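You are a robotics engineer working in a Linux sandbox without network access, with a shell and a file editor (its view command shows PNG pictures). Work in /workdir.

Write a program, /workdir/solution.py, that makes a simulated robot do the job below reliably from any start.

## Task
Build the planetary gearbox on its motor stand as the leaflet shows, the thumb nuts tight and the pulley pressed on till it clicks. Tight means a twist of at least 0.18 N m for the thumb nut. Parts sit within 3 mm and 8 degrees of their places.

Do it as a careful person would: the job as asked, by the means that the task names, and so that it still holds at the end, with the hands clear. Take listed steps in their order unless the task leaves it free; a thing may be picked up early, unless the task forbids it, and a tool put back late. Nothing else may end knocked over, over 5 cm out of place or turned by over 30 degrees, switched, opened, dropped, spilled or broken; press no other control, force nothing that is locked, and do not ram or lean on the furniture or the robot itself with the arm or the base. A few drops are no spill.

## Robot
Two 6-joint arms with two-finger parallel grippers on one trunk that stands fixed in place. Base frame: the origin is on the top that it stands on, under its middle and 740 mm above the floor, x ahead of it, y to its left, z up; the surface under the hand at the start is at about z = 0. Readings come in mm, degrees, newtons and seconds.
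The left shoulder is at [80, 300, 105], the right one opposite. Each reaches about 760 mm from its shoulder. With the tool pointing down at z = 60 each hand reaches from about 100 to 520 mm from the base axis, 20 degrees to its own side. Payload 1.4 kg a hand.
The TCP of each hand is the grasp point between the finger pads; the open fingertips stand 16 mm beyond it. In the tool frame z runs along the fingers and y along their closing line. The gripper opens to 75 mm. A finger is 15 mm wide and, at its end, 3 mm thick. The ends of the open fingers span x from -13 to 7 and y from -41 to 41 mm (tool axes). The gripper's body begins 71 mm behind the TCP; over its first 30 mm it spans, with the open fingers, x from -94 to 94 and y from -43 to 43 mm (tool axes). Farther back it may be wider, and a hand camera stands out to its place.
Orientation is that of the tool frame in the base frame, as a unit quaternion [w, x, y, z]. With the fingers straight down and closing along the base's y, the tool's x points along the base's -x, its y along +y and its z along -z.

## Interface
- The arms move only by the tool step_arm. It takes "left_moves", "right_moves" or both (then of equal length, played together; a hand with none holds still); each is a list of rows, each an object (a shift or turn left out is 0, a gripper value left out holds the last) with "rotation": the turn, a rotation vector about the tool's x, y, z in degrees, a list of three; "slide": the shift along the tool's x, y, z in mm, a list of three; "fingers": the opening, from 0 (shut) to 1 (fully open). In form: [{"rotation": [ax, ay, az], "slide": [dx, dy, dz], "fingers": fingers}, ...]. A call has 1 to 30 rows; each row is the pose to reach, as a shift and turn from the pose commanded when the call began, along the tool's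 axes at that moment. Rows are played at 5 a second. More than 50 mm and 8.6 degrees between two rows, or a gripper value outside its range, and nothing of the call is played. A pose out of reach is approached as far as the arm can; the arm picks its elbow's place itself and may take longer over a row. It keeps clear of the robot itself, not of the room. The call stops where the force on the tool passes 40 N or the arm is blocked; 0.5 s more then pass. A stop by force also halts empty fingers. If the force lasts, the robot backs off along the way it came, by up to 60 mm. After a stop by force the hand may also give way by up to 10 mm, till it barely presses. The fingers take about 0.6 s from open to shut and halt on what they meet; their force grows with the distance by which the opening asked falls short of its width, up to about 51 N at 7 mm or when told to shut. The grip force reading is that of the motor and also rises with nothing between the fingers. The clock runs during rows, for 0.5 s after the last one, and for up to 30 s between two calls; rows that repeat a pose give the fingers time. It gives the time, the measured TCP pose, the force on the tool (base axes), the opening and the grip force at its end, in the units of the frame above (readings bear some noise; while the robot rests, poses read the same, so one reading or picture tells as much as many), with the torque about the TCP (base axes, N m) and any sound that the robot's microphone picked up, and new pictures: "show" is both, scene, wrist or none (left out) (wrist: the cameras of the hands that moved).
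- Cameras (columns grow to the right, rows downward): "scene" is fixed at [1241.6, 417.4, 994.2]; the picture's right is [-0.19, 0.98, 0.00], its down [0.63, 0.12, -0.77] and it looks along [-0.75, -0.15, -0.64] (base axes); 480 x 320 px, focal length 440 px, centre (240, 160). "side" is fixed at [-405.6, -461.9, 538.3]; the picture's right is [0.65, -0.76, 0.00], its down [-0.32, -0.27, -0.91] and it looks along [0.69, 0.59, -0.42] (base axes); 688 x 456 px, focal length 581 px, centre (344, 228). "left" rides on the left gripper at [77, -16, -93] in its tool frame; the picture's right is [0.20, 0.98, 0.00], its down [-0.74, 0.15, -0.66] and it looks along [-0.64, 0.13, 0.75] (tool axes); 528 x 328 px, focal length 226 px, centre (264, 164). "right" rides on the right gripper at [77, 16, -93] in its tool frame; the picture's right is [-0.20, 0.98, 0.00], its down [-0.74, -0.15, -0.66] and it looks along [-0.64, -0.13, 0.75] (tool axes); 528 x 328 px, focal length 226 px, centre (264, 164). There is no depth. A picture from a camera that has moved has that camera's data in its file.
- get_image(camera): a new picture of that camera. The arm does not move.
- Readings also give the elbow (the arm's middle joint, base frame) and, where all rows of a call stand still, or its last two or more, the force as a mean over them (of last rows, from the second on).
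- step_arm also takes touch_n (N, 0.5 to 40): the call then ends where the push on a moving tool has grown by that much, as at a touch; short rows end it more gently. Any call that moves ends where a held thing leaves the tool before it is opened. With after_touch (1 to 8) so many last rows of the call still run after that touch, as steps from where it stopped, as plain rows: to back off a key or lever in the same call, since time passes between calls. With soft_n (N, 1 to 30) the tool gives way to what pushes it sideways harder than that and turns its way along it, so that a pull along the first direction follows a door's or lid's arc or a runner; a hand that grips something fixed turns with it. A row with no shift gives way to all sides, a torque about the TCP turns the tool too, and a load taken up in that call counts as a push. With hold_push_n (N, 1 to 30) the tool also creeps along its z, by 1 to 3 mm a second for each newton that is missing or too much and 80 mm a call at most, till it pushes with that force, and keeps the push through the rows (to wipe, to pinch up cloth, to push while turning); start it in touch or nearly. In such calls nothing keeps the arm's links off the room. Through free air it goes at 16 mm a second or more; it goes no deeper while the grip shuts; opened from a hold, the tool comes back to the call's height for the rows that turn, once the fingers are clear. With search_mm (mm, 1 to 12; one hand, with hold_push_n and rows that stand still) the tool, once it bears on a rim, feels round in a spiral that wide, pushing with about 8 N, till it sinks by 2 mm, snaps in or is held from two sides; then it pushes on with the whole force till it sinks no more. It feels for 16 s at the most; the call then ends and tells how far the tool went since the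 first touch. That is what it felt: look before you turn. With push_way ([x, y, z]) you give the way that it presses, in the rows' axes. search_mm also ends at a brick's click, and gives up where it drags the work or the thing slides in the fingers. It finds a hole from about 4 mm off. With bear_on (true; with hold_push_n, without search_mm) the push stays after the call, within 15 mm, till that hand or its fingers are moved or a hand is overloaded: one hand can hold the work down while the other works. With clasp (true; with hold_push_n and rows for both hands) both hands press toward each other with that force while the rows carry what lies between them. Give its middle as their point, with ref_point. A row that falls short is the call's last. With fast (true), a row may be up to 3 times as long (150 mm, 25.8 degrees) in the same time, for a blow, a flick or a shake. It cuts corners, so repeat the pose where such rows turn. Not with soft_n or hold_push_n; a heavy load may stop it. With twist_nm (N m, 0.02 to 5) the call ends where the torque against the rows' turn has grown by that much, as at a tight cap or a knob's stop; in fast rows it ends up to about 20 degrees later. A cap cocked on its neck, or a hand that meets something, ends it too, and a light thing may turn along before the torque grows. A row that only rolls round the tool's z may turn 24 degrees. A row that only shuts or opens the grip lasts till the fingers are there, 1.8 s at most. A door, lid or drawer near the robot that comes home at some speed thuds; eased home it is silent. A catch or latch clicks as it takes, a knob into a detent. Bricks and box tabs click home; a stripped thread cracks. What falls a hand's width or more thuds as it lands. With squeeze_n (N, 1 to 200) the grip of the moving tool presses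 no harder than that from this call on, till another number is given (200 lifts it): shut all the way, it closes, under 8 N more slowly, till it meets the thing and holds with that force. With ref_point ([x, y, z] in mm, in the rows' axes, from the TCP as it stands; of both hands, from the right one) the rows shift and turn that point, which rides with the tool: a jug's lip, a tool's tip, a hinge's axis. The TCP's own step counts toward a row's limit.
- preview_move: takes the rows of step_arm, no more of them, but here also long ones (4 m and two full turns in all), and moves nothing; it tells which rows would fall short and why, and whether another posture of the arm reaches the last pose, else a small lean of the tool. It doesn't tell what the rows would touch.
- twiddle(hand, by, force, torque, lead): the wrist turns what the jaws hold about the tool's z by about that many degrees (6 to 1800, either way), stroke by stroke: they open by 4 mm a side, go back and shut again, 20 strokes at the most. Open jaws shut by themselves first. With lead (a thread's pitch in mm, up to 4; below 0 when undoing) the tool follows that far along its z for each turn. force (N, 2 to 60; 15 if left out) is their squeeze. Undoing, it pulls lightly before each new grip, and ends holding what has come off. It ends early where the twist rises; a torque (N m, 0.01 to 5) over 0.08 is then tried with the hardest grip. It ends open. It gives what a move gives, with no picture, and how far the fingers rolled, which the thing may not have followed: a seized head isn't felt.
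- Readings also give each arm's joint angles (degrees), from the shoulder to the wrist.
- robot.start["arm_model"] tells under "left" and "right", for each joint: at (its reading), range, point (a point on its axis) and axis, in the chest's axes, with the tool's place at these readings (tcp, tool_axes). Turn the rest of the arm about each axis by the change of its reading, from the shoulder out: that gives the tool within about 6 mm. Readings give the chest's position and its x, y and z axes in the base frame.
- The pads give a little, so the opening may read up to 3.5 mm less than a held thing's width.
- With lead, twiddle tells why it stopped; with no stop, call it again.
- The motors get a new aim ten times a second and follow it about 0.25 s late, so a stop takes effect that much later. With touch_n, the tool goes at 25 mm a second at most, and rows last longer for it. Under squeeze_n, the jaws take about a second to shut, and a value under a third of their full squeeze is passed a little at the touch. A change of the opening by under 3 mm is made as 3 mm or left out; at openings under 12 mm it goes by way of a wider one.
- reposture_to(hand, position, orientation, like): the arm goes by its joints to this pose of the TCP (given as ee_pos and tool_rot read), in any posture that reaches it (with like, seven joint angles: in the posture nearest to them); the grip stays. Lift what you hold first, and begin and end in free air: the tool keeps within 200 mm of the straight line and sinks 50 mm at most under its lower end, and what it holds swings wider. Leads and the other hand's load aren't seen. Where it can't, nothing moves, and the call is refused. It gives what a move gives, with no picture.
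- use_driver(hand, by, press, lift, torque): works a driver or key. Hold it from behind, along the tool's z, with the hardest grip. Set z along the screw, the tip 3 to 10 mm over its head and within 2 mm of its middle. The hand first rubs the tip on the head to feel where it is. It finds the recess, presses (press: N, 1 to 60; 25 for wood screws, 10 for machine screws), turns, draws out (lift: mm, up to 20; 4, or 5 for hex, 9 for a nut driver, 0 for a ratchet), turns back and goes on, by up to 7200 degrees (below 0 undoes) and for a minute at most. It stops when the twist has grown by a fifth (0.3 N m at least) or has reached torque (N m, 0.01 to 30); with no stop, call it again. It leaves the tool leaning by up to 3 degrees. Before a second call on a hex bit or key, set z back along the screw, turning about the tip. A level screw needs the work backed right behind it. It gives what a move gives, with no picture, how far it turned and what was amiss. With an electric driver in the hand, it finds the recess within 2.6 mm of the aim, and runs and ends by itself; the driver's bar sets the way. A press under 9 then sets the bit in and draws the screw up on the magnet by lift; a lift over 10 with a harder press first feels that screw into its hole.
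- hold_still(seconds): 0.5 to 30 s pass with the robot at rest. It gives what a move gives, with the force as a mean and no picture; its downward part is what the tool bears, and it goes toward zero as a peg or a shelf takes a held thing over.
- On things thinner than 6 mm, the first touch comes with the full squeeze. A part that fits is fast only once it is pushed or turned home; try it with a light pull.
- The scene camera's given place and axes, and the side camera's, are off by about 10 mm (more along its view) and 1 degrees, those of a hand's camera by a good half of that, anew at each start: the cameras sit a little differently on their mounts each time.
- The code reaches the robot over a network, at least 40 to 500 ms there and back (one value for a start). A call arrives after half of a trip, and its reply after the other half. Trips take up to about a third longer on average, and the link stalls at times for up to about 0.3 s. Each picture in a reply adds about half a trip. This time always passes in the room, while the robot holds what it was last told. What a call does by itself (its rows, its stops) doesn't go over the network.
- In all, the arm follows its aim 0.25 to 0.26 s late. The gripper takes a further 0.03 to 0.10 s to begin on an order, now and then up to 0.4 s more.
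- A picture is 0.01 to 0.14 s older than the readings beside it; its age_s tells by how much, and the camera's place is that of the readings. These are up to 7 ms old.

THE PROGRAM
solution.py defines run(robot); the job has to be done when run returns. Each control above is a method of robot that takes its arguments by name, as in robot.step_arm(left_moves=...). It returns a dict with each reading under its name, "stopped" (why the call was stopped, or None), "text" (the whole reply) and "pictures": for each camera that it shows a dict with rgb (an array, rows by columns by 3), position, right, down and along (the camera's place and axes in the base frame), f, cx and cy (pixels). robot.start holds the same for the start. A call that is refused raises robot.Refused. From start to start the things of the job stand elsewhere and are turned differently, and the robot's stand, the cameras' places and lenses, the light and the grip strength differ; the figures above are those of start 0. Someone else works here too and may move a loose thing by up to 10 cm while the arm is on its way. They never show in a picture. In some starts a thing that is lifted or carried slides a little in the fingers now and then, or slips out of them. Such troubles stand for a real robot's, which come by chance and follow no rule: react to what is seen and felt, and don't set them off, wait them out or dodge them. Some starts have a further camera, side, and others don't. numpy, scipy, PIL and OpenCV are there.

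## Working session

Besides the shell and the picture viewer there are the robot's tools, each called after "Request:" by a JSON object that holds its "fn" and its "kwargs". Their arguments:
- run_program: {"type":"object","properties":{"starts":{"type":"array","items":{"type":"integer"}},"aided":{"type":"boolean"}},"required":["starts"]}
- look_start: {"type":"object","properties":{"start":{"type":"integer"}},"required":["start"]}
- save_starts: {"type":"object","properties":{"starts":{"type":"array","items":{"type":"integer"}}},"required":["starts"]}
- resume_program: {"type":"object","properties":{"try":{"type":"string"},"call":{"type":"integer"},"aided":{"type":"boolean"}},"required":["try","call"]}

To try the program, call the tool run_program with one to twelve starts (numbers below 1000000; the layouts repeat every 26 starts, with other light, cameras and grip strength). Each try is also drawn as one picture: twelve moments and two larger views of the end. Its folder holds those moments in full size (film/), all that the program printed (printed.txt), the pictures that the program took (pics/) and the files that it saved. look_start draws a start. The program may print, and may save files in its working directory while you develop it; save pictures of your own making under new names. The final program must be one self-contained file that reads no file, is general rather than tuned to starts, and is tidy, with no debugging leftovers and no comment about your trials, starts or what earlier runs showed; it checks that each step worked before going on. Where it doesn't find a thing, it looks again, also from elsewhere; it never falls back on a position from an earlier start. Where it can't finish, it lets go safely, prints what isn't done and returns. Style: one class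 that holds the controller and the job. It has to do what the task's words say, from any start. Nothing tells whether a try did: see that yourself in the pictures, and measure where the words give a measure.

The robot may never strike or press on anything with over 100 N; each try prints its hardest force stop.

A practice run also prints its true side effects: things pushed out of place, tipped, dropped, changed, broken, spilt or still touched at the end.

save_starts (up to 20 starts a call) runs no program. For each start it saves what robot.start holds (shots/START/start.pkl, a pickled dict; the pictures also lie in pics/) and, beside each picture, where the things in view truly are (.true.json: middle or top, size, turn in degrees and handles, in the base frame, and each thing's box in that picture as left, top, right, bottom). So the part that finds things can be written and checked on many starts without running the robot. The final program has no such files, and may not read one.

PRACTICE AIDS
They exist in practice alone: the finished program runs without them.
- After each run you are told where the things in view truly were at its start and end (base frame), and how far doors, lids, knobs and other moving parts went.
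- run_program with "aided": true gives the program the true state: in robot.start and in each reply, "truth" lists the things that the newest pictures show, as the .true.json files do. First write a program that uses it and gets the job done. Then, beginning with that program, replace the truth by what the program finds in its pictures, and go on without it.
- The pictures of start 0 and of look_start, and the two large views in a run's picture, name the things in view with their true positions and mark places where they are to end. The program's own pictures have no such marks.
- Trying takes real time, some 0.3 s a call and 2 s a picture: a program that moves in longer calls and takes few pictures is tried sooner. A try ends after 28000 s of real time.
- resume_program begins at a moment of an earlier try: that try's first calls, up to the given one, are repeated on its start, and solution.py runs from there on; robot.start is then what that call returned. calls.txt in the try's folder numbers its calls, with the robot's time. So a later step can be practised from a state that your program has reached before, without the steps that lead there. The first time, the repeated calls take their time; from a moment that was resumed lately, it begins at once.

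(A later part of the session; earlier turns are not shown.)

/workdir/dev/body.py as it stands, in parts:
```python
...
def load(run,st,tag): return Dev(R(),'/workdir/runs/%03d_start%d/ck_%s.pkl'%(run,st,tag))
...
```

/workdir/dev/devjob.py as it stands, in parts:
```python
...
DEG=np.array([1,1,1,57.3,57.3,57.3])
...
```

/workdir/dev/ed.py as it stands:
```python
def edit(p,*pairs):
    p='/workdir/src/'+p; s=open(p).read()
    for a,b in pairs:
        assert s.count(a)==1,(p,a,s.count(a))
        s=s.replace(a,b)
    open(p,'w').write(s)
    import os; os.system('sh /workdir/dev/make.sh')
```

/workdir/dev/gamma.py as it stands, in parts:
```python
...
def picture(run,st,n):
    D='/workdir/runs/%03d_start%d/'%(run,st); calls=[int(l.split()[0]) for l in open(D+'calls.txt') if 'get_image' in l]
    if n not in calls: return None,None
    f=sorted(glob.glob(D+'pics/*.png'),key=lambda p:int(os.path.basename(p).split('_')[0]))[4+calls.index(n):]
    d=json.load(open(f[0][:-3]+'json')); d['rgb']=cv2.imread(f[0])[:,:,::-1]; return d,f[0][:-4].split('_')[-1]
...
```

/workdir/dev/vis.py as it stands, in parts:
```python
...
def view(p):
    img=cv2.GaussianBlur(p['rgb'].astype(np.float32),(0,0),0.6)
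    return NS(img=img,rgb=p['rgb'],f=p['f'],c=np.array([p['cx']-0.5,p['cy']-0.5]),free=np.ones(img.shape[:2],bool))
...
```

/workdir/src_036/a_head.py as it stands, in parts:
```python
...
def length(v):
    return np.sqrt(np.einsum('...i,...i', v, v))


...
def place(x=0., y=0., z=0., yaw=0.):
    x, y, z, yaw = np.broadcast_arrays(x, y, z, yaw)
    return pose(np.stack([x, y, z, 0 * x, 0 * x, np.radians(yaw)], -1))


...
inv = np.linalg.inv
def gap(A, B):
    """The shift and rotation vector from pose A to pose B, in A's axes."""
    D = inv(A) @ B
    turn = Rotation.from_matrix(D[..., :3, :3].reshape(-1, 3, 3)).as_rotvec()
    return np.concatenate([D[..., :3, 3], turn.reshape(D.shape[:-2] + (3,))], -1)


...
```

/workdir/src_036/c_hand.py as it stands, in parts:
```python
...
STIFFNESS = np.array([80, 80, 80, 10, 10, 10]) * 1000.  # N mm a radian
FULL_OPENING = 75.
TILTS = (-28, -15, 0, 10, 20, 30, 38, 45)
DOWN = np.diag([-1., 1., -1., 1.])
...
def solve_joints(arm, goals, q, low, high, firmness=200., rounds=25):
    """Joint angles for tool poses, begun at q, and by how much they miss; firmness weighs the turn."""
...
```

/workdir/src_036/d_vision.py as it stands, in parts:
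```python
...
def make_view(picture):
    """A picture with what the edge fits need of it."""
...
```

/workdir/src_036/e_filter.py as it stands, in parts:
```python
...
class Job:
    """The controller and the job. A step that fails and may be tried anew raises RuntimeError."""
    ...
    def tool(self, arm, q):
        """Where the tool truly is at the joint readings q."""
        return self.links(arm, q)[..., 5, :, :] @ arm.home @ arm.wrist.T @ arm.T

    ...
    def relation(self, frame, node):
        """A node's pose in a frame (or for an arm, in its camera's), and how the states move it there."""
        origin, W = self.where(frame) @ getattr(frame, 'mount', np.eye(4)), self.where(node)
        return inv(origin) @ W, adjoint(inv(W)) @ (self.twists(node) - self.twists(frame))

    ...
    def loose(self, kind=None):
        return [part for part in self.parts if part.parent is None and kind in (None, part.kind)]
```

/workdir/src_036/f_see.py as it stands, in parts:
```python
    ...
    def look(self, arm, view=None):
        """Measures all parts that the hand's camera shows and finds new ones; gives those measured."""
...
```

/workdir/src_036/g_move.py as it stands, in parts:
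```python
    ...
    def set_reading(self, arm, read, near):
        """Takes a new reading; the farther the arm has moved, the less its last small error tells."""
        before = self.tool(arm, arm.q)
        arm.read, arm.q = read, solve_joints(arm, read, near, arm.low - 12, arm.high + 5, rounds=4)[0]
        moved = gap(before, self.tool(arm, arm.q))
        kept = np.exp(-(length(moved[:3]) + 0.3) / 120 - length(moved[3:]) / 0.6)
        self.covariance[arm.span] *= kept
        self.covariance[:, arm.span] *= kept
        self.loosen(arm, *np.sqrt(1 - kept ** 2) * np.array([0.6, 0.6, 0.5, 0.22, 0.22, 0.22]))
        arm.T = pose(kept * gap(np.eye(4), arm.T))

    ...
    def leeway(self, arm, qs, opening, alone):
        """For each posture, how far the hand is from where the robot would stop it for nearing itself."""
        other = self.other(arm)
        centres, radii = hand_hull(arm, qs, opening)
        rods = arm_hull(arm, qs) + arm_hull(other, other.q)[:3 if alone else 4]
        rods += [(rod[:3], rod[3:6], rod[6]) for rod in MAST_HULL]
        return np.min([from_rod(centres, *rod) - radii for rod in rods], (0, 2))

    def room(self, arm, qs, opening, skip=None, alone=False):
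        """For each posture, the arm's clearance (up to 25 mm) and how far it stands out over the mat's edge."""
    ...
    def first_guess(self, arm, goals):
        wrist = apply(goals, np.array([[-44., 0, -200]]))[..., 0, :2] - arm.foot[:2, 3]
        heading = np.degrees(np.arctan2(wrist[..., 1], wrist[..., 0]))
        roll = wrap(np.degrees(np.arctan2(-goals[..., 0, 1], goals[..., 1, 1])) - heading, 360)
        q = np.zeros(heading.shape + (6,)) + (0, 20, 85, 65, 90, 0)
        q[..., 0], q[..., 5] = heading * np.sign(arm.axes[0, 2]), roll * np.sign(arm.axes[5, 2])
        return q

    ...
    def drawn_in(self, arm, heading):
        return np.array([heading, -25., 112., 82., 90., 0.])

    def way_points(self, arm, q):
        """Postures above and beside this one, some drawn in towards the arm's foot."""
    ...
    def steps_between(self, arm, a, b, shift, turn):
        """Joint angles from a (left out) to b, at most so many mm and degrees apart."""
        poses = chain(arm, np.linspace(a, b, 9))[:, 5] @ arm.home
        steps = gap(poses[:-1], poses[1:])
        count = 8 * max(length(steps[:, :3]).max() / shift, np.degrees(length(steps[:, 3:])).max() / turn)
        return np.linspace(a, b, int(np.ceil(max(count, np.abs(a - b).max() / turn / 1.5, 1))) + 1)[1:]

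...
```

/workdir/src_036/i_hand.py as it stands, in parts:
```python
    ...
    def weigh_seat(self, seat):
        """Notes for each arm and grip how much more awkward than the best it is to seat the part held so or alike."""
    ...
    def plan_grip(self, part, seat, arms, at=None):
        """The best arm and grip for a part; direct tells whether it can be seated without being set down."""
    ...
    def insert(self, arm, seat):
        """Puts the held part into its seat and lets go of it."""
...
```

```bash
cd /workdir && cat > /tmp/a.py <<'E'
import sys; sys.path.insert(0,'/workdir/dev')
from body import *
for st,tag in (34,'fail2'),(29,'fail2'),(29,'fail3'):
    j=load(36,st,tag); seat=j.seat; j.weigh_seat(seat); print(st,[a.q.round() for a in j.arms],[a.width for a in j.arms],[a.load and a.load.kind for a in j.arms],len(seat.failed_grips))
    G=seat.failed_grips.pop(); print('failed',G[:3,3])
    plan=min((j.plan_grip(p,seat,j.arms) for p in j.loose(seat.kind)),key=lambda p:p.cost); a=plan.arm
    print(a.side,plan.cost,plan.q.round(),plan.part.T[:2,3])
    pts=np.vstack([a.q,plan.q,j.way_points(a,plan.q)]); cl,ov=j.room(a,pts,plan.hold.opening); cl2=j.room(a,pts,plan.hold.opening,alone=True)[0]; lw=j.leeway(a,pts,plan.hold.opening,False)
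    for k,q in enumerate(pts):
        qs=j.steps_between(a,plan.q,q,10,4); qs2=j.steps_between(a,q,j.drawn_in(a,q[0]),10,4)
        print(q.round(),cl[k].round(1),cl2[k].round(1),lw[k].round(1),'leg from goal',j.room(a,qs,plan.hold.opening)[0].min().round(1),'to drawn in',j.room(a,qs2,plan.hold.opening)[0].min().round(1))
E
python3 /tmp/a.py; grep -v "head pan" runs/036_start39/printed.txt | grep -B8 -A3 "not where" | cut -c1-200 | head -70
```

```text
34 [array([ -0., -25., 112.,  82.,  90.,  -0.]), array([ 30., -25., 112.,  81.,  89.,  -1.])] [74.5, 46.7] [None, None] 1
failed [-103.42  -41.69   20.28]
left 5.113048354934511 [ 129.   15.  106.   49.  104. -110.] [-102.77  -42.62]
[ -0. -25. 112.  82.  90.  -0.] 25.0 25.0 48.3 leg from goal -69.5 to drawn in 25.0
[ 129.   15.  106.   49.  104. -110.] 12.3 12.3 38.4 leg from goal 12.3 to drawn in -38.3
[ 129.   14.  103.   54.  104. -110.] 6.5 6.5 31.0 leg from goal 6.5 to drawn in -31.7
[ 129.   13.   99.   59.  104. -110.] -0.1 -0.1 20.8 leg from goal -0.1 to drawn in -32.2
[ 129.   12.   92.   67.  104. -110.] -8.5 -8.5 6.0 leg from goal -8.5 to drawn in -37.7
[ 129.   12.   82.   76.  104. -110.] -18.7 -18.7 -10.7 leg from goal -18.7 to drawn in -41.0
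[ 129.   13.   71.   85.  104. -111.] -33.3 -33.3 -28.3 leg from goal -33.3 to drawn in -49.6
[ 132.   -2.  114.   59.  104. -107.] -43.8 -43.8 -3.9 leg from goal -43.8 to drawn in -38.3
[ 132.   -1.   91.   82.  104. -107.] -26.6 -26.6 -1.2 leg from goal -32.9 to drawn in -21.3
[139. -21. 118.  76. 105. -99.] 25.0 25.0 62.4 leg from goal -47.6 to drawn in 25.0
[ 127.   23.   81.   66.  104. -112.] -12.8 -12.8 22.0 leg from goal -12.8 to drawn in -43.0
[ 133.   -4.  126.   50.  104. -106.] -43.4 -43.4 -16.9 leg from goal -48.4 to drawn in -33.4
[141.  16. 103.  56. 105. -97.] 24.2 24.2 36.5 leg from goal 14.9 to drawn in -17.1
[ 118.   10.  111.   49.  105. -115.] -47.6 -47.6 -18.6 leg from goal -47.6 to drawn in -54.3
[129. -25. 112.  82.  90.   0.] 25.0 25.0 48.2 leg from goal -38.3 to drawn in 25.0
[129.   0.  75.  72.  90.   0.] -27.0 -27.0 -22.0 leg from goal -48.3 to drawn in -26.7
29 [array([ 15., -25., 112.,  82.,  90.,   0.]), array([93., 33., 79., 69., 89., 99.])] [14.0, 46.7] [None, None] 1
failed [ -9.22 115.34  19.5 ]
right 0.7843325960507014 [93. 32. 79. 69. 89. 97.] [ -7.95 114.79]
[93. 33. 79. 69. 89. 99.] 15.4 14.5 26.6 leg from goal 15.4 to drawn in -29.4
[93. 32. 79. 69. 89. 97.] 16.5 15.0 27.5 leg from goal 16.5 to drawn in -29.7
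[93. 32. 75. 74. 89. 97.] 25.0 15.2 36.3 leg from goal 19.4 to drawn in -34.0
[93. 32. 70. 79. 89. 97.] 25.0 14.6 40.5 leg from goal 20.8 to drawn in -35.1
[92. 31. 63. 85. 89. 97.] 25.0 18.7 43.4 leg from goal 21.0 to drawn in -43.1
[92. 26. 62. 85. 89. 96.] 25.0 25.0 45.6 leg from goal 21.3 to drawn in -47.4
[92. 21. 60. 85. 88. 96.] 25.0 25.0 51.6 leg from goal 21.3 to drawn in -51.3
[91. 15. 92. 73. 89. 96.] -30.8 -30.8 -11.2 leg from goal -30.8 to drawn in -33.4
[90.  9. 78. 85. 88. 95.] -10.9 -10.9 18.8 leg from goal -10.9 to drawn in -47.1
[ 88.  -4. 102.  82.  89.  93.] -28.8 -28.8 -12.2 leg from goal -49.0 to drawn in -18.0
[93. 45. 44. 85. 89. 98.] 9.8 -28.6 39.8 leg from goal 9.8 to drawn in -44.0
[ 91.  12. 105.  63.  89.  95.] -52.0 -52.0 -32.8 leg from goal -52.0 to drawn in -44.3
[83. 31. 79. 71. 89. 87.] 25.0 25.0 49.8 leg from goal 18.0 to drawn in -30.4
[103.  27.  85.  69.  90. 107.] -24.5 -24.5 1.2 leg from goal -24.5 to drawn in -54.1
[ 93. -25. 112.  82.  90.   0.] 25.0 25.0 48.2 leg from goal -29.7 to drawn in 25.0
[93.  0. 75. 72. 90.  0.] 21.1 21.1 58.2 leg from goal -48.7 to drawn in 15.1
29 [array([ 15., -25., 112.,  82.,  90.,   0.]), array([93., 33., 79., 69., 90., 99.])] [14.0, 58.7] [None, None] 2
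failed [ -3.46 114.86  20.57]
right 5.974445157165132 [ 96.  32.  78.  68.  70. -79.] [ -8.28 115.05]
[93. 33. 79. 69. 90. 99.] 14.7 14.7 25.1 leg from goal -49.2 to drawn in -29.3
[ 96.  32.  78.  68.  70. -79.] 12.4 12.4 26.6 leg from goal 12.4 to drawn in -42.8
[ 96.  32.  74.  72.  70. -79.] 16.0 16.0 36.0 leg from goal 13.4 to drawn in -39.6
[ 96.  32.  68.  78.  70. -79.] 19.4 19.4 37.5 leg from goal 13.7 to drawn in -37.0
[ 96.  32.  60.  85.  70. -79.] 24.8 21.0 37.1 leg from goal 13.6 to drawn in -32.3
[ 96.  27.  59.  85.  70. -77.] 19.4 19.4 33.9 leg from goal 14.2 to drawn in -29.2
[ 95.  23.  56.  85.  70. -75.] 12.7 12.7 34.2 leg from goal 12.7 to drawn in -23.3
[ 95.  15.  91.  72.  70. -80.] -38.3 -38.3 -28.8 leg from goal -38.3 to drawn in -48.5
[ 95.  10.  74.  85.  70. -77.] -27.8 -27.8 -0.7 leg from goal -28.4 to drawn in -28.1
[ 94.  -4. 101.  82.  70. -81.] -24.8 -24.8 -1.0 leg from goal -43.8 to drawn in -20.5
[ 96.  43.  46.  85.  70. -78.] 14.2 -13.3 56.0 leg from goal 11.1 to drawn in -29.0
[ 95.  12. 104.  62.  70. -80.] -54.5 -54.5 -49.1 leg from goal -54.5 to drawn in -58.7
[ 86.  30.  78.  73.  69. -90.] 25.0 22.4 43.5 leg from goal 18.4 to drawn in 7.9
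[106.  26.  83.  64.  71. -69.] -40.8 -40.8 18.5 leg from goal -40.8 to drawn in -64.8
[ 96. -25. 112.  82.  90.   0.] 25.0 25.0 48.2 leg from goal -42.8 to drawn in 25.0
[96.  0. 75. 72. 90.  0.] 4.5 4.5 43.4 leg from goal 2.5 to drawn in 0.2
    #83 sink -0.6 [-0.16 -0.08  0.53  0.02 -0.06 -0.3 ] 
    #84 sink -3.0 [ 0.78 -0.42  0.77  0.2  -0.45 -0.02] 
    #85 seen [ 0.52  0.2   0.71  0.27 -0.49  0.24] true [0.25 0.09 0.   0.  ]
    #89 free [ 0.36  0.45  0.57  0.03 -0.33  0.28] true [0.25 0.09 0.   0.  ]
  TRUE stand [318.27 136.41] 114.0 carr(-0.3 -0.1 56.0 y60 t0)
== 01 call 89 t=174 real 142 cpu 29
  TRUE stand [318.27 136.41] 114.0 carr(-0.3 -0.1 56.0 y60 t0)
== fail1 call 93 t=184 real 150 cpu 31
Step 2 (sun): the sun is not where it was seen.
  grasp sun left at [182. -54.] cost 1.2 tilt 0 direct True q [ 74.  32.  84.  68.  91. -38.]
    width 32.8 inhand [ 0.44  0.31 -0.65 -0.06  0.04  0.17]
    #110 line up [ 0.12  0.73 15.39 -0.01  0.27  0.14] true [ 0.14  1.33 15.5  -0.  ]
--
    #253 sink -3.0 [ 0.33 -0.67 -0.31  0.01  0.01 -0.04] 
    #254 seen [ 0.18 -0.34 -0.24  0.1   0.02  0.11] true [-0.44 -0.9   0.2   0.  ]
    #258 free [ 0.06 -0.42  0.12  0.19  0.05  0.38] true [-0.44 -0.9   0.2   0.  ]
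  TRUE stand [318.27 135.41] 114.0 carr(-0.0 -0.2 56.0 y-58 t0) sun(0.7 0.0 61.0 y6 t0) plan(-29.3 -0.9 61.0 y12 t0) plan(15.7 -25.3 61.0 y12 t0) gear(0.4 0.7 75.0 y-58 t0) plan(14.7 26.6 61.0 y10 t0)
== 07 call 258 t=542 real 669 cpu 76
   look 95 BAD ['carrier 0.29 c0.46 s8 e1.0 x1.4']
  TRUE stand [318.27 135.41] 114.0 carr(-0.0 -0.2 56.0 y-58 t0) sun(0.7 0.0 61.0 y6 t0) plan(-29.3 -0.9 61.0 y12 t0) plan(15.7 -25.3 61.0 y12 t0) gear(0.4 0.7 75.0 y-58 t0) plan(14.7 26.6 61.0 y10 t0)
== fail2 call 261 t=549 real 674 cpu 78
Step 8 (carrier): the carrier is not where it was seen.
   look 98 BAD ['carrier 0.69 c1.00 s113 e1.0 x1.2']
  TRUE stand [318.27 135.41] 114.0 carr(-0.0 -0.2 56.0 y-58 t0) sun(0.7 0.0 61.0 y6 t0) plan(-29.3 -0.9 61.0 y12 t0) plan(15.7 -25.3 61.0 y12 t0) gear(0.4 0.7 75.0 y-58 t0) plan(14.7 26.6 61.0 y10 t0)
== fail3 call 269 t=559 real 681 cpu 80
Step 8 (carrier): the carrier is not where it was seen.
   look 101 BAD ['carrier 0.79 c1.00 s51 e1.0 x1.5']
  TRUE stand [318.27 135.41] 114.0 carr(-0.0 -0.2 56.0 y-58 t0) sun(0.7 0.0 61.0 y6 t0) plan(-29.3 -0.9 61.0 y12 t0) plan(15.7 -25.3 61.0 y12 t0) gear(0.4 0.7 75.0 y-58 t0) plan(14.7 26.6 61.0 y10 t0)
== fail4 call 277 t=570 real 689 cpu 82
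Step 8 (carrier): the carrier is not where it was seen.
   look 104 BAD ['carrier 0.82 c1.00 s117 e1.0 x1.3']
  TRUE stand [318.27 135.41] 114.0 carr(-0.0 -0.2 56.0 y-58 t0) sun(0.7 0.0 61.0 y6 t0) plan(-29.3 -0.9 61.0 y12 t0) plan(15.7 -25.3 61.0 y12 t0) gear(0.4 0.7 75.0 y-58 t0) plan(14.7 26.6 61.0 y10 t0)
== fail5 call 285 t=581 real 696 cpu 85
Step 8 (carrier): the carrier is not where it was seen.
  grasp carrier left at [694. 352.] cost 23.3 tilt 38 direct False q [-3. 57. 44. 45. 92. -1.]
    width 8.6 inhand [-0.47  0.67 -1.08  0.26  0.23 -0.94]
   look 112 BAD ['planet 0.28 c1.00 s0 e0.2 x1.0']
--
    #700 stroke 200 [ 0.3 -0.7  1. ]  true [([313.0, 146.0, 61.0], -66.0, 0)]
    #702 stroke 0 [-0.3  0.7 -0.4]  true [([313.0, 146.0, 61.0], -66.0, 0)]
    #704 stroke 200 [-0.1  0.6  0.2]  true [([313.0, 146.0, 61.0], -66.0, 0)]
    #710 twists [0.0, 0.4, 0.43]  true [([313.0, 146.0, 61.0], -66.0, 0)]
  TRUE stand [317.27 136.41] 114.0 carr(-0.5 -1.1 56.0 y-59 t0) sun(-0.7 -0.5 61.0 y4 t0) plan(-30.6 -1.4 61.0 y14 t0) plan(13.4 26.1 84.0 y14 t0) plan(15.3 -26.2 61.0 y13 t0) ring(-0.8 0.1 80.0 y-0 t
== 16 call 713 t=1399 real 4232 cpu 158
  TRUE stand [317.27 136.41] 114.0 carr(-0.5 -1.1 56.0 y-59 t0) sun(-0.7 -0.5 61.0 y4 t0) plan(-30.6 -1.4 61.0 y14 t0) plan(13.4 26.1 84.0 y14 t0) plan(15.3 -26.2 61.0 y13 t0) ring(-0.8 0.1 80.0 y-0 t
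== fail6 call 722 t=1417 real 4244 cpu 160
Step 17 (nut): the nut is not where it was seen.
  grasp nut right at [ 163. -219.] cost 4.3 tilt 20 direct True q [ 33. -31. 146.  67.  71. -93.]
    width 23.8 inhand [ 0.78 -0.73  0.23  0.18 -0.42  0.38]
    #740 line up [-0.93 -0.79 14.53  0.05 -0.26  0.08] 
```

```bash
cd /workdir && head -20 dev/gamma.py; ls runs/036_start39/pics | sed -n 185,215p; cat runs/036_start39/pics/$(ls runs/036_start39/pics | grep json | sed -n 100p) | head -c 600; grep -v "head pan" runs/036_start2610/printed.txt | cut -c1-260 | head -50
```

```text
import sys; sys.path.insert(0,'/workdir/dev')
from body import *
import glob
def picture(run,st,n):
    D='/workdir/runs/%03d_start%d/'%(run,st); calls=[int(l.split()[0]) for l in open(D+'calls.txt') if 'get_image' in l]
    if n not in calls: return None,None
    f=sorted(glob.glob(D+'pics/*.png'),key=lambda p:int(os.path.basename(p).split('_')[0]))[4+calls.index(n):]
    d=json.load(open(f[0][:-3]+'json')); d['rgb']=cv2.imread(f[0])[:,:,::-1]; return d,f[0][:-4].split('_')[-1]
if __name__=='__main__':
  for st in map(int,sys.argv[1:]):
    res={}
    for k in range(1,15):
        if not os.path.exists('/workdir/runs/032_start%d/ck_%02d.pkl'%(st,k)): continue
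        j=load(32,st,'%02d'%k); d,side=picture(32,st,j.robot.n)
        if d is None: continue
        arm=j.arms[side=='right']
        for p in j.built[1:]:
            kind,base,at,h,turn,e=LEAFLET[j.built.index(p)-1]; p.T=place(*at,h+0.2*(kind=='planet'),yaw_of(p.T))
        for g in 1,1.5,2.2:
            v=make_view(d); v.arm=arm; mask_hand(v,arm.mount,arm.width); v.labels,_=colour_labels(v,arm.mat_colour)
291_left.json
291_left.png
293_left.json
293_left.png
296_left.json
296_left.png
300_left.json
300_left.png
304_left.json
304_left.png
307_left.json
307_left.png
309_left.json
309_left.png
312_left.json
312_left.png
315_left.json
315_left.png
317_left.json
317_left.png
320_left.json
320_left.png
323_left.json
323_left.png
325_left.json
325_left.png
329_left.json
329_left.png
332_left.json
332_left.png
334_left.json
{"position": [542.8, 312.1, 83.9], "right": [-0.2324, 0.968, -0.0946], "down": [0.2336, 0.15, 0.9607], "along": [0.9442, 0.2011, -0.2609], "f": 226.4, "cx": 264.0, "cy": 164.0, "age_s": 0.038}20 bear(350,-151)[7 -] carr(389,427)[12 -1] carr(436,541)[14 -1] cove(482,-95)[9 -0] gear(283,614)[14 -1] nut(156,-99) nut(364,-23) nut(495,-295) outp(278,477)[12 -1] plan(127,138)[6 -] plan(176,-13)[5 -] plan(262,118)[8 -] plan(268,-137)[6 -] plan(270,20)[6 -
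== survey call 38 t=70 real 51 cpu 14
  grasp carrier left at [389. 428.] cost 1.4 tilt 10 direct True q [-23.  24.  94.  63. 103.  57.]
    width 61.0 inhand [ 0.39  0.12  1.12  0.17 -0.38  0.97]
  DROP carrier 1 [380.81 102.08  75.  ]
  landed [('gearbox motor stand', [374.0, 117.0, 61.0], 0), ('planet carrier', [365.0, 120.0, 71.0], 7)]
  TRUE stand [374.92 106.54] 95.0 carr(14.0 1.2 55.0 y-32 t7)
== fail1 call 55 t=106 real 83 cpu 20
Step 1 (carrier): test drop.
   look 25 BAD ['carrier 0.19 c1.00 s2 e1.0 x1.6']
   look 26 BAD ['carrier 0.20 c1.00 s4 e1.0 x1.6']
  grasp carrier left at [436. 541.] cost 1.8 tilt 10 direct True q [-30.  47.  56.  73.  89. -32.]
    width 60.9 inhand [-0.38  0.3   1.28  0.03  0.    0.87]
    #76 line up [-1.81 -0.04 28.56 -1.27 -0.53 -0.36] true [-1.32  0.84 27.    0.  ]
    #78 line up [-1.77 -0.41 28.29 -1.61 -0.65 -0.12] true [-1.9   0.02 27.    0.  ]
    #80 line up [-1.52 -0.6  28.33 -0.6   0.01  0.01] true [-1.08 -0.55 28.    0.  ]
    #82 line up [-1.81 -1.11 28.33 -1.43 -0.09 -0.14] true [-1.08 -0.55 28.    0.  ]
    #84 line up [-1.94 -1.23 28.44 -0.7   0.29 -0.06] true [-1.08 -0.55 28.    0.  ]
    #85 sink -0.5 [-0.84 -1.86 27.34 -2.51 -0.8  -0.07] 
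    #86 wriggle [ 1.16 -4.79 28.01 -0.99 -0.48 -0.4 ] 
    #87 wriggle [ 2.22 -5.95 27.8  -1.8  -0.64 -0.72] 
    #88 wriggle [ 3.83 -6.58 27.73 -2.16 -1.1  -0.7 ] 
    #89 seen [ 2.42 -6.41 28.62  0.54  0.46 -0.59] true [ 2.23 -6.51 27.   -1.  ]
    #91 line up [ 2.66 -7.2  28.43  0.15  0.45  0.19] true [ 2.93 -7.02 28.    0.  ]
    #93 line up [ 3.62 -9.43 28.53  0.64  0.66  0.36] true [ 4.   -8.99 27.    0.  ]
    #95 line up [  8.36 -20.61  25.88   2.58   2.03   2.22] true [  9.59 -21.48  19.     2.  ]
   look 41 BAD ['carrier 0.21 c0.93 s3 e0.9 x2.0']
    #97 line up [  9.73 -20.41   3.34  -2.91  -1.56   0.13] true [  9.45 -20.15  -9.     1.  ]
   look 42 BAD ['carrier 0.19 c1.00 s6 e0.7 x2.0', 'nut 0.60 c0.50 s1 e0.2 x1.1']
    #99 line up [  9.87 -19.18   2.65  -2.77  -1.76   0.29] true [  9.09 -18.69 -10.     2.  ]
    #100 sink -3.0 [  9.05 -19.26   2.01  -3.73  -1.91  -0.04] 
    #101 wriggle [  7.72 -18.56   1.93  -3.59  -1.33  -0.04] 
    #102 wriggle [ 5.43 -9.72  1.55 -3.66 -1.5  -0.27] 
   look 43 BAD ['carrier 0.22 c1.00 s6 e0.9 x2.0']
    #103 seen [  5.59 -10.46   1.98  -3.87  -1.49  -0.25] true [  4.95 -10.89 -11.     1.  ]
   look 44 BAD ['carrier 0.23 c1.00 s21 e1.0 x2.0']
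    #107 free [  6.37 -11.45   2.74  -4.22  -1.51  -0.18] true [  7.14 -14.82 -10.    -7.  ]
  TRUE stand [374.92 107.54] 95.0 carr(7.8 6.3 55.0 y-13 t6) carr(-9.3 -13.6 46.0 y53 t22)
== fail2 call 107 t=239 real 269 cpu 31
Step 1 (carrier): the carrier does not sit in its place.
   look 45 BAD ['carrier 0.24 c1.00 s10 e0.8 x1.8']
   look 46 BAD ['carrier 0.30 c0.99 s5 e1.0 x1.7']
  TRUE stand [374.73 106.53] 94.0 carr(10.1 7.2 55.0 y-10 t7) carr(-6.0 -13.9 47.0 y56 t21)
== fail3 call 113 t=248 real 279 cpu 34
Step 1 (carrier): the carrier is not where it was seen.
   look 48 BAD ['carrier 0.23 c0.98 s8 e0.8 x1.7']
  TRUE stand [374.73 106.53] 94.0 carr(11.0 7.1 54.0 y-10 t7) carr(-6.0 -13.9 47.0 y56 t21)
== fail4 call 119 t=258 real 288 cpu 37
Step 1 (carrier): the carrier is not where it was seen.
   look 49 BAD ['carrier 0.23 c0.98 s8 e0.8 x1.7']
```

```bash
cd /workdir && grep -l "left the tool\|slipped" runs/0[23]*/printed.txt | while read f; do echo $f; grep -v "head pan" $f | grep -B4 "left the tool" | grep -v "stroke\|BAD" | cut -c1-170 | head -8; done 2>/dev/null | head -120; ls runs | wc -l
```

```text
runs/036_start29/printed.txt
   #561 t=1195 step_arm {'stopped': 'stopped in row 12 (right hand): the held thing left the tool; the commanded pose is now the measured one', 'stopped in row 12 (right 
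  TRUE stand [ 215.03 -179.8 ] 132.0 carr(0.3 -0.2 79.0 y-60 t0) sun(-0.1 0.2 61.0 y2 t0) plan(14.8 25.7 61.0 y10 t0) plan(15.4 -25.9 61.0 y14 t0) plan(-29.1 -0.7 84.0 y1
== fail4 call 561 t=1195 real 4133 cpu 129
--
   #571 t=1218 step_arm {'stopped': 'stopped in row 13 (right hand): the held thing left the tool; the commanded pose is now the measured one', 'stopped in row 13 (right 
  TRUE stand [ 217.75 -181.04] 130.0 carr(1.0 -0.1 79.0 y-60 t0) sun(-0.1 -0.2 61.0 y2 t0) plan(15.3 26.0 61.0 y10 t0) plan(16.3 -25.8 61.0 y14 t0) plan(-28.6 0.1 84.0 y1
== fail5 call 571 t=1218 real 4285 cpu 131
runs/036_start45/printed.txt
  TRUE stand [440.24 202.01] 108.0 carr(0.5 0.1 56.0 y-60 t0) sun(0.1 0.2 61.0 y0 t0) plan(-29.7 -0.6 61.0 y15 t0) plan(15.4 -26.8 84.0 y13 t0) plan(14.4 25.0 84.0 y-14 t
== 12 call 385 t=814 real 1617 cpu 83
  grasp output plate left at [219. 635.] cost 1.4 tilt 10 direct True q [-65.  22.  93.  58.  93.  13.]
    width 13.3 inhand [ 0.08  0.09  0.72  0.07 -0.1   0.  ]
   #395 t=836 step_arm {'stopped': 'stopped in row 8 (left hand): the held thing left the tool; the commanded pose is now the measured one', 'stopped in row 8 (left hand)
  TRUE stand [440.24 202.01] 108.0 carr(0.5 0.1 56.0 y-60 t0) sun(0.1 0.2 61.0 y0 t0) plan(-29.7 -0.6 61.0 y15 t0) plan(15.4 -26.8 84.0 y13 t0) plan(14.4 25.0 84.0 y-14 t
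== fail2 call 395 t=836 real 1637 cpu 85
Step 13 (output plate): the arm was stopped: stopped in row 8 (left hand): the held thing left the tool; the commanded pose is now the measured one.
runs/036_start47/printed.txt
   #692 t=1498 step_arm {'stopped': 'stopped in row 8 (left hand): the held thing left the tool; the commanded pose is now the measured one', 'stopped in row 8 (left hand
  TRUE stand [368.28  70.58] 97.0 carr(1.2 -0.6 56.0 y57 t0) sun(0.5 0.2 61.0 y-5 t0) plan(-28.7 0.8 61.0 y-14 t0) plan(16.6 25.4 84.0 y-13 t0) plan(-28.8 -0.2 84.0 y-15 
== fail1 call 692 t=1498 real 5733 cpu 130
67
```

```bash
cd /workdir && cat > dev/replay.py <<'E'
import sys; sys.path.insert(0,'/workdir/dev')
from gamma import *
def show(j,run,st,n,width=None,verbose=True):
    """Looks at the picture of call n with the arm set to where it was."""
    d,side=picture(run,st,n)
    if d is None: return
    arm=j.arms[side=='right']; v=make_view(d); v.rgb=d['rgb']; read=v.told@inv(arm.told)
    q=solve_joints(arm,read,j.first_guess(arm,read),arm.low-12,arm.high+5,rounds=40)[0]; j.set_reading(arm,read,q)
    if width: arm.width=width
    j.verbose=verbose; return arm,v,j.look(arm,v)
E
cat > /tmp/a.py <<'E'
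import sys; sys.path.insert(0,'/workdir/dev')
from replay import *
os.chdir('/tmp')
j=load(36,39,'07')
old=Job.match
def m(s,view,part):
    f=old(s,view,part)
    if f and part.kind=='carrier' and part.parent is None and f.scale>0.8:
        T,J=s.relation(view.arm,part); print('   ',part.number,'score %.2f s %.0f'%(f.score,f.surprise),gap(T@place(yaw=f.turn),f.T)*DEG,np.sqrt(np.diag(J@s.covariance@J.T))*DEG)
    return f
Job.match=m
for n in range(259,294):
    r=show(j,36,39,n,24)
    if r: print(n,[(p.number,p.T[:2,3].round()) for p in j.loose('carrier')])
E
python3 /tmp/a.py
```

```text
    21 score 0.25 s 3 [-0.82  2.13 -0.35  0.07 -0.08 -2.9 ] [0.41 0.68 0.43 0.2  0.19 0.33]
 look 95 l [-10.  67.  26.  53.  66. -28.] ou58 BAD ['carrier 0.25 c0.37 s3 e1.0 x1.4']
261 []
 look 96 l [-10.  69.  19.  57.  67. -28.]   
264 []
 look 97 l [-0. 33. 59. 62. 90. -0.] ou86 ca85  
266 [(273, array([700., 352.]))]
    273 score 0.76 s 146 [ 0.85  7.01  7.57 -1.1  -0.33  0.3 ] [1.   1.46 0.64 0.23 0.23 0.92]
    276 score 0.78 s 146 [-3.19  5.21  7.81 -1.04 -0.35 -3.48] [23.44 12.46  0.64  0.23  0.23 10.01]
 look 98 l [-3. 62. 31. 53. 91. -0.]  BAD ['output plate 0.72 c1.00 s81 e0.4 x1.4', 'carrier 0.76 c1.00 s146 e1.0 x1.2']
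269 []
    279 score 0.45 s 13 [ 1.13 -6.2   1.96 -0.55 -0.35 -3.1 ] [22.67 12.49  0.64  0.23  0.23 10.01]
 look 99 l [-3. 64. 26. 56. 91.  0.] ca45 BAD ['output plate 0.38 c0.97 s20 e0.5 x1.4']
272 [(280, array([704., 359.]))]
 look 100 l [-0. 33. 60. 61. 90.  0.] ou87 ca85  
274 [(280, array([700., 352.]))]
    280 score 0.60 s 72 [ 0.09  3.6   4.06 -1.08  0.77 -2.01] [1.01 1.44 0.49 0.19 0.22 0.95]
 look 101 l [-8. 60. 38. 41. 88. -3.] ou59 BAD ['carrier 0.60 c1.00 s72 e1.0 x1.4']
277 []
 look 102 l [-8. 60. 37. 42. 89. -4.] ou62  
280 []
 look 103 l [-0. 34. 59. 62. 89. -0.] ou86 ca85  
282 [(282, array([699., 352.]))]
    282 score 0.50 s 65 [-2.49  1.16  4.58 -1.17  0.6  -2.53] [1.28 1.82 0.64 0.23 0.24 0.92]
 look 104 l [-10.  64.  27.  53.  67. -28.]  BAD ['carrier 0.50 c0.99 s65 e1.0 x1.3']
285 []
 look 105 l [-10.  65.  26.  54.  67. -28.]   
288 []
 look 106 l [ 0. 33. 59. 62. 90. -0.] ou86 ca86  
290 [(284, array([699., 352.]))]
    284 score 0.81 s 94 [ 1.28  5.48  5.98 -0.93 -0.24  0.18] [1.11 1.63 0.62 0.23 0.23 0.93]
    287 score 0.82 s 94 [-3.22  2.61  6.07 -0.89 -0.25 -3.51] [24.51 12.68  0.62  0.23  0.23 10.01]
 look 107 l [-3. 60. 36. 51. 92.  0.]  BAD ['output plate 0.78 c1.00 s50 e0.6 x1.4', 'carrier 0.81 c1.00 s94 e1.0 x1.2']
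293 []
```

```bash
cd /workdir && cat dev/ed.py && python3 - <<'E'
import sys; sys.path.insert(0,'dev')
from ed import edit
edit('g_move.py',('''        """Takes a new reading; the farther the arm has moved, the less its last small error tells."""
''','''        """Takes a new reading; the more the arm has moved and stretched, the less its last errors tell."""
'''),('''        moved = gap(before, self.tool(arm, arm.q))
''','''        after = self.tool(arm, arm.q)
        moved = gap(before, after)
        stretched = np.ptp([max(length(T[:2, 3] - arm.foot[:2, 3]), 450) for T in (before, after)]) / 200
        self.covariance[arm.zeros.span, arm.zeros.span] += stretched * np.diag(np.radians(SAG) ** 2)
'''))
edit('c_hand.py',('''FULL_OPENING = 75.
''','''SAG = np.array([0.1, 0.4, 0.6, 0.6, 0.2, 0.2])  # degrees by which a joint may give unread as the arm stretches
FULL_OPENING = 75.
'''),('TILTS = (-28,','TILTS = (-36, -28,'))
E
python3 /tmp/a.py
```

```text
def edit(p,*pairs):
    p='/workdir/src/'+p; s=open(p).read()
    for a,b in pairs:
        assert s.count(a)==1,(p,a,s.count(a))
        s=s.replace(a,b)
    open(p,'w').write(s)
    import os; os.system('sh /workdir/dev/make.sh')
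    21 score 0.66 s 95 [-5.27  5.76  5.78 -1.12  0.97 -0.91] [0.54 0.89 0.59 0.23 0.22 0.36]
 look 95 l [-10.  67.  26.  53.  66. -28.] ou78 BAD ['carrier 0.66 c1.00 s95 e1.0 x1.4']
261 []
 look 96 l [-10.  69.  19.  57.  67. -28.]   
264 []
 look 97 l [-0. 33. 59. 62. 90. -0.] ou86 ca86  
266 [(273, array([699., 352.]))]
    273 score 0.83 s 35 [-1.29  8.05  4.56 -0.72  0.47 -0.08] [1.52 2.44 1.   0.37 0.29 0.93]
 look 98 l [-3. 62. 31. 53. 91. -0.] ou59 ca83  
269 [(273, array([694., 352.]))]
    273 score 0.82 s 32 [-0.86  2.08  2.23 -0.58 -0.09 -0.09] [0.3  0.7  0.44 0.22 0.17 0.33]
 look 99 l [-3. 64. 26. 56. 91.  0.] ou56 ca82  
272 [(273, array([693., 352.]))]
 look 100 l [-0. 33. 60. 61. 90.  0.] ou86 ca85  
274 [(273, array([693., 352.]))]
    273 score 0.80 s 8 [-1.88 -1.12  1.19 -0.33  0.04  0.16] [0.89 1.09 0.45 0.2  0.27 0.41]
 look 101 l [-8. 60. 38. 41. 88. -3.] ou79 ca80  
277 [(273, array([693., 352.]))]
    273 score 0.82 s 2 [-0.17  0.09  0.42 -0.06 -0.09  0.04] [0.24 0.43 0.27 0.13 0.17 0.24]
 look 102 l [-8. 60. 37. 42. 89. -4.] ou81 ca82  
280 [(273, array([693., 352.]))]
 look 103 l [-0. 34. 59. 62. 89. -0.] ou85 ca85  
282 [(273, array([693., 352.]))]
    273 score 0.84 s 10 [-1.26  5.24  7.87 -0.28 -0.03 -0.19] [1.62 3.23 5.09 0.82 0.35 0.37]
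 look 104 l [-10.  64.  27.  53.  67. -28.] ca84  
285 [(273, array([692., 352.]))]
    273 score 0.83 s 4 [ 0.41  0.79  0.86 -0.32 -0.1   0.1 ] [0.37 0.61 0.55 0.22 0.23 0.26]
 look 105 l [-10.  65.  26.  54.  67. -28.] ca83  
288 [(273, array([692., 351.]))]
 look 106 l [ 0. 33. 59. 62. 90. -0.] ou85 ca85  
290 [(273, array([692., 351.]))]
    273 score 0.86 s 4 [-0.19 -0.69  1.21 -0.28  0.21  0.28] [0.67 0.63 0.64 0.24 0.24 0.27]
 look 107 l [-3. 60. 36. 51. 92.  0.] ou81 ca86  
293 [(273, array([691., 351.]))]
```

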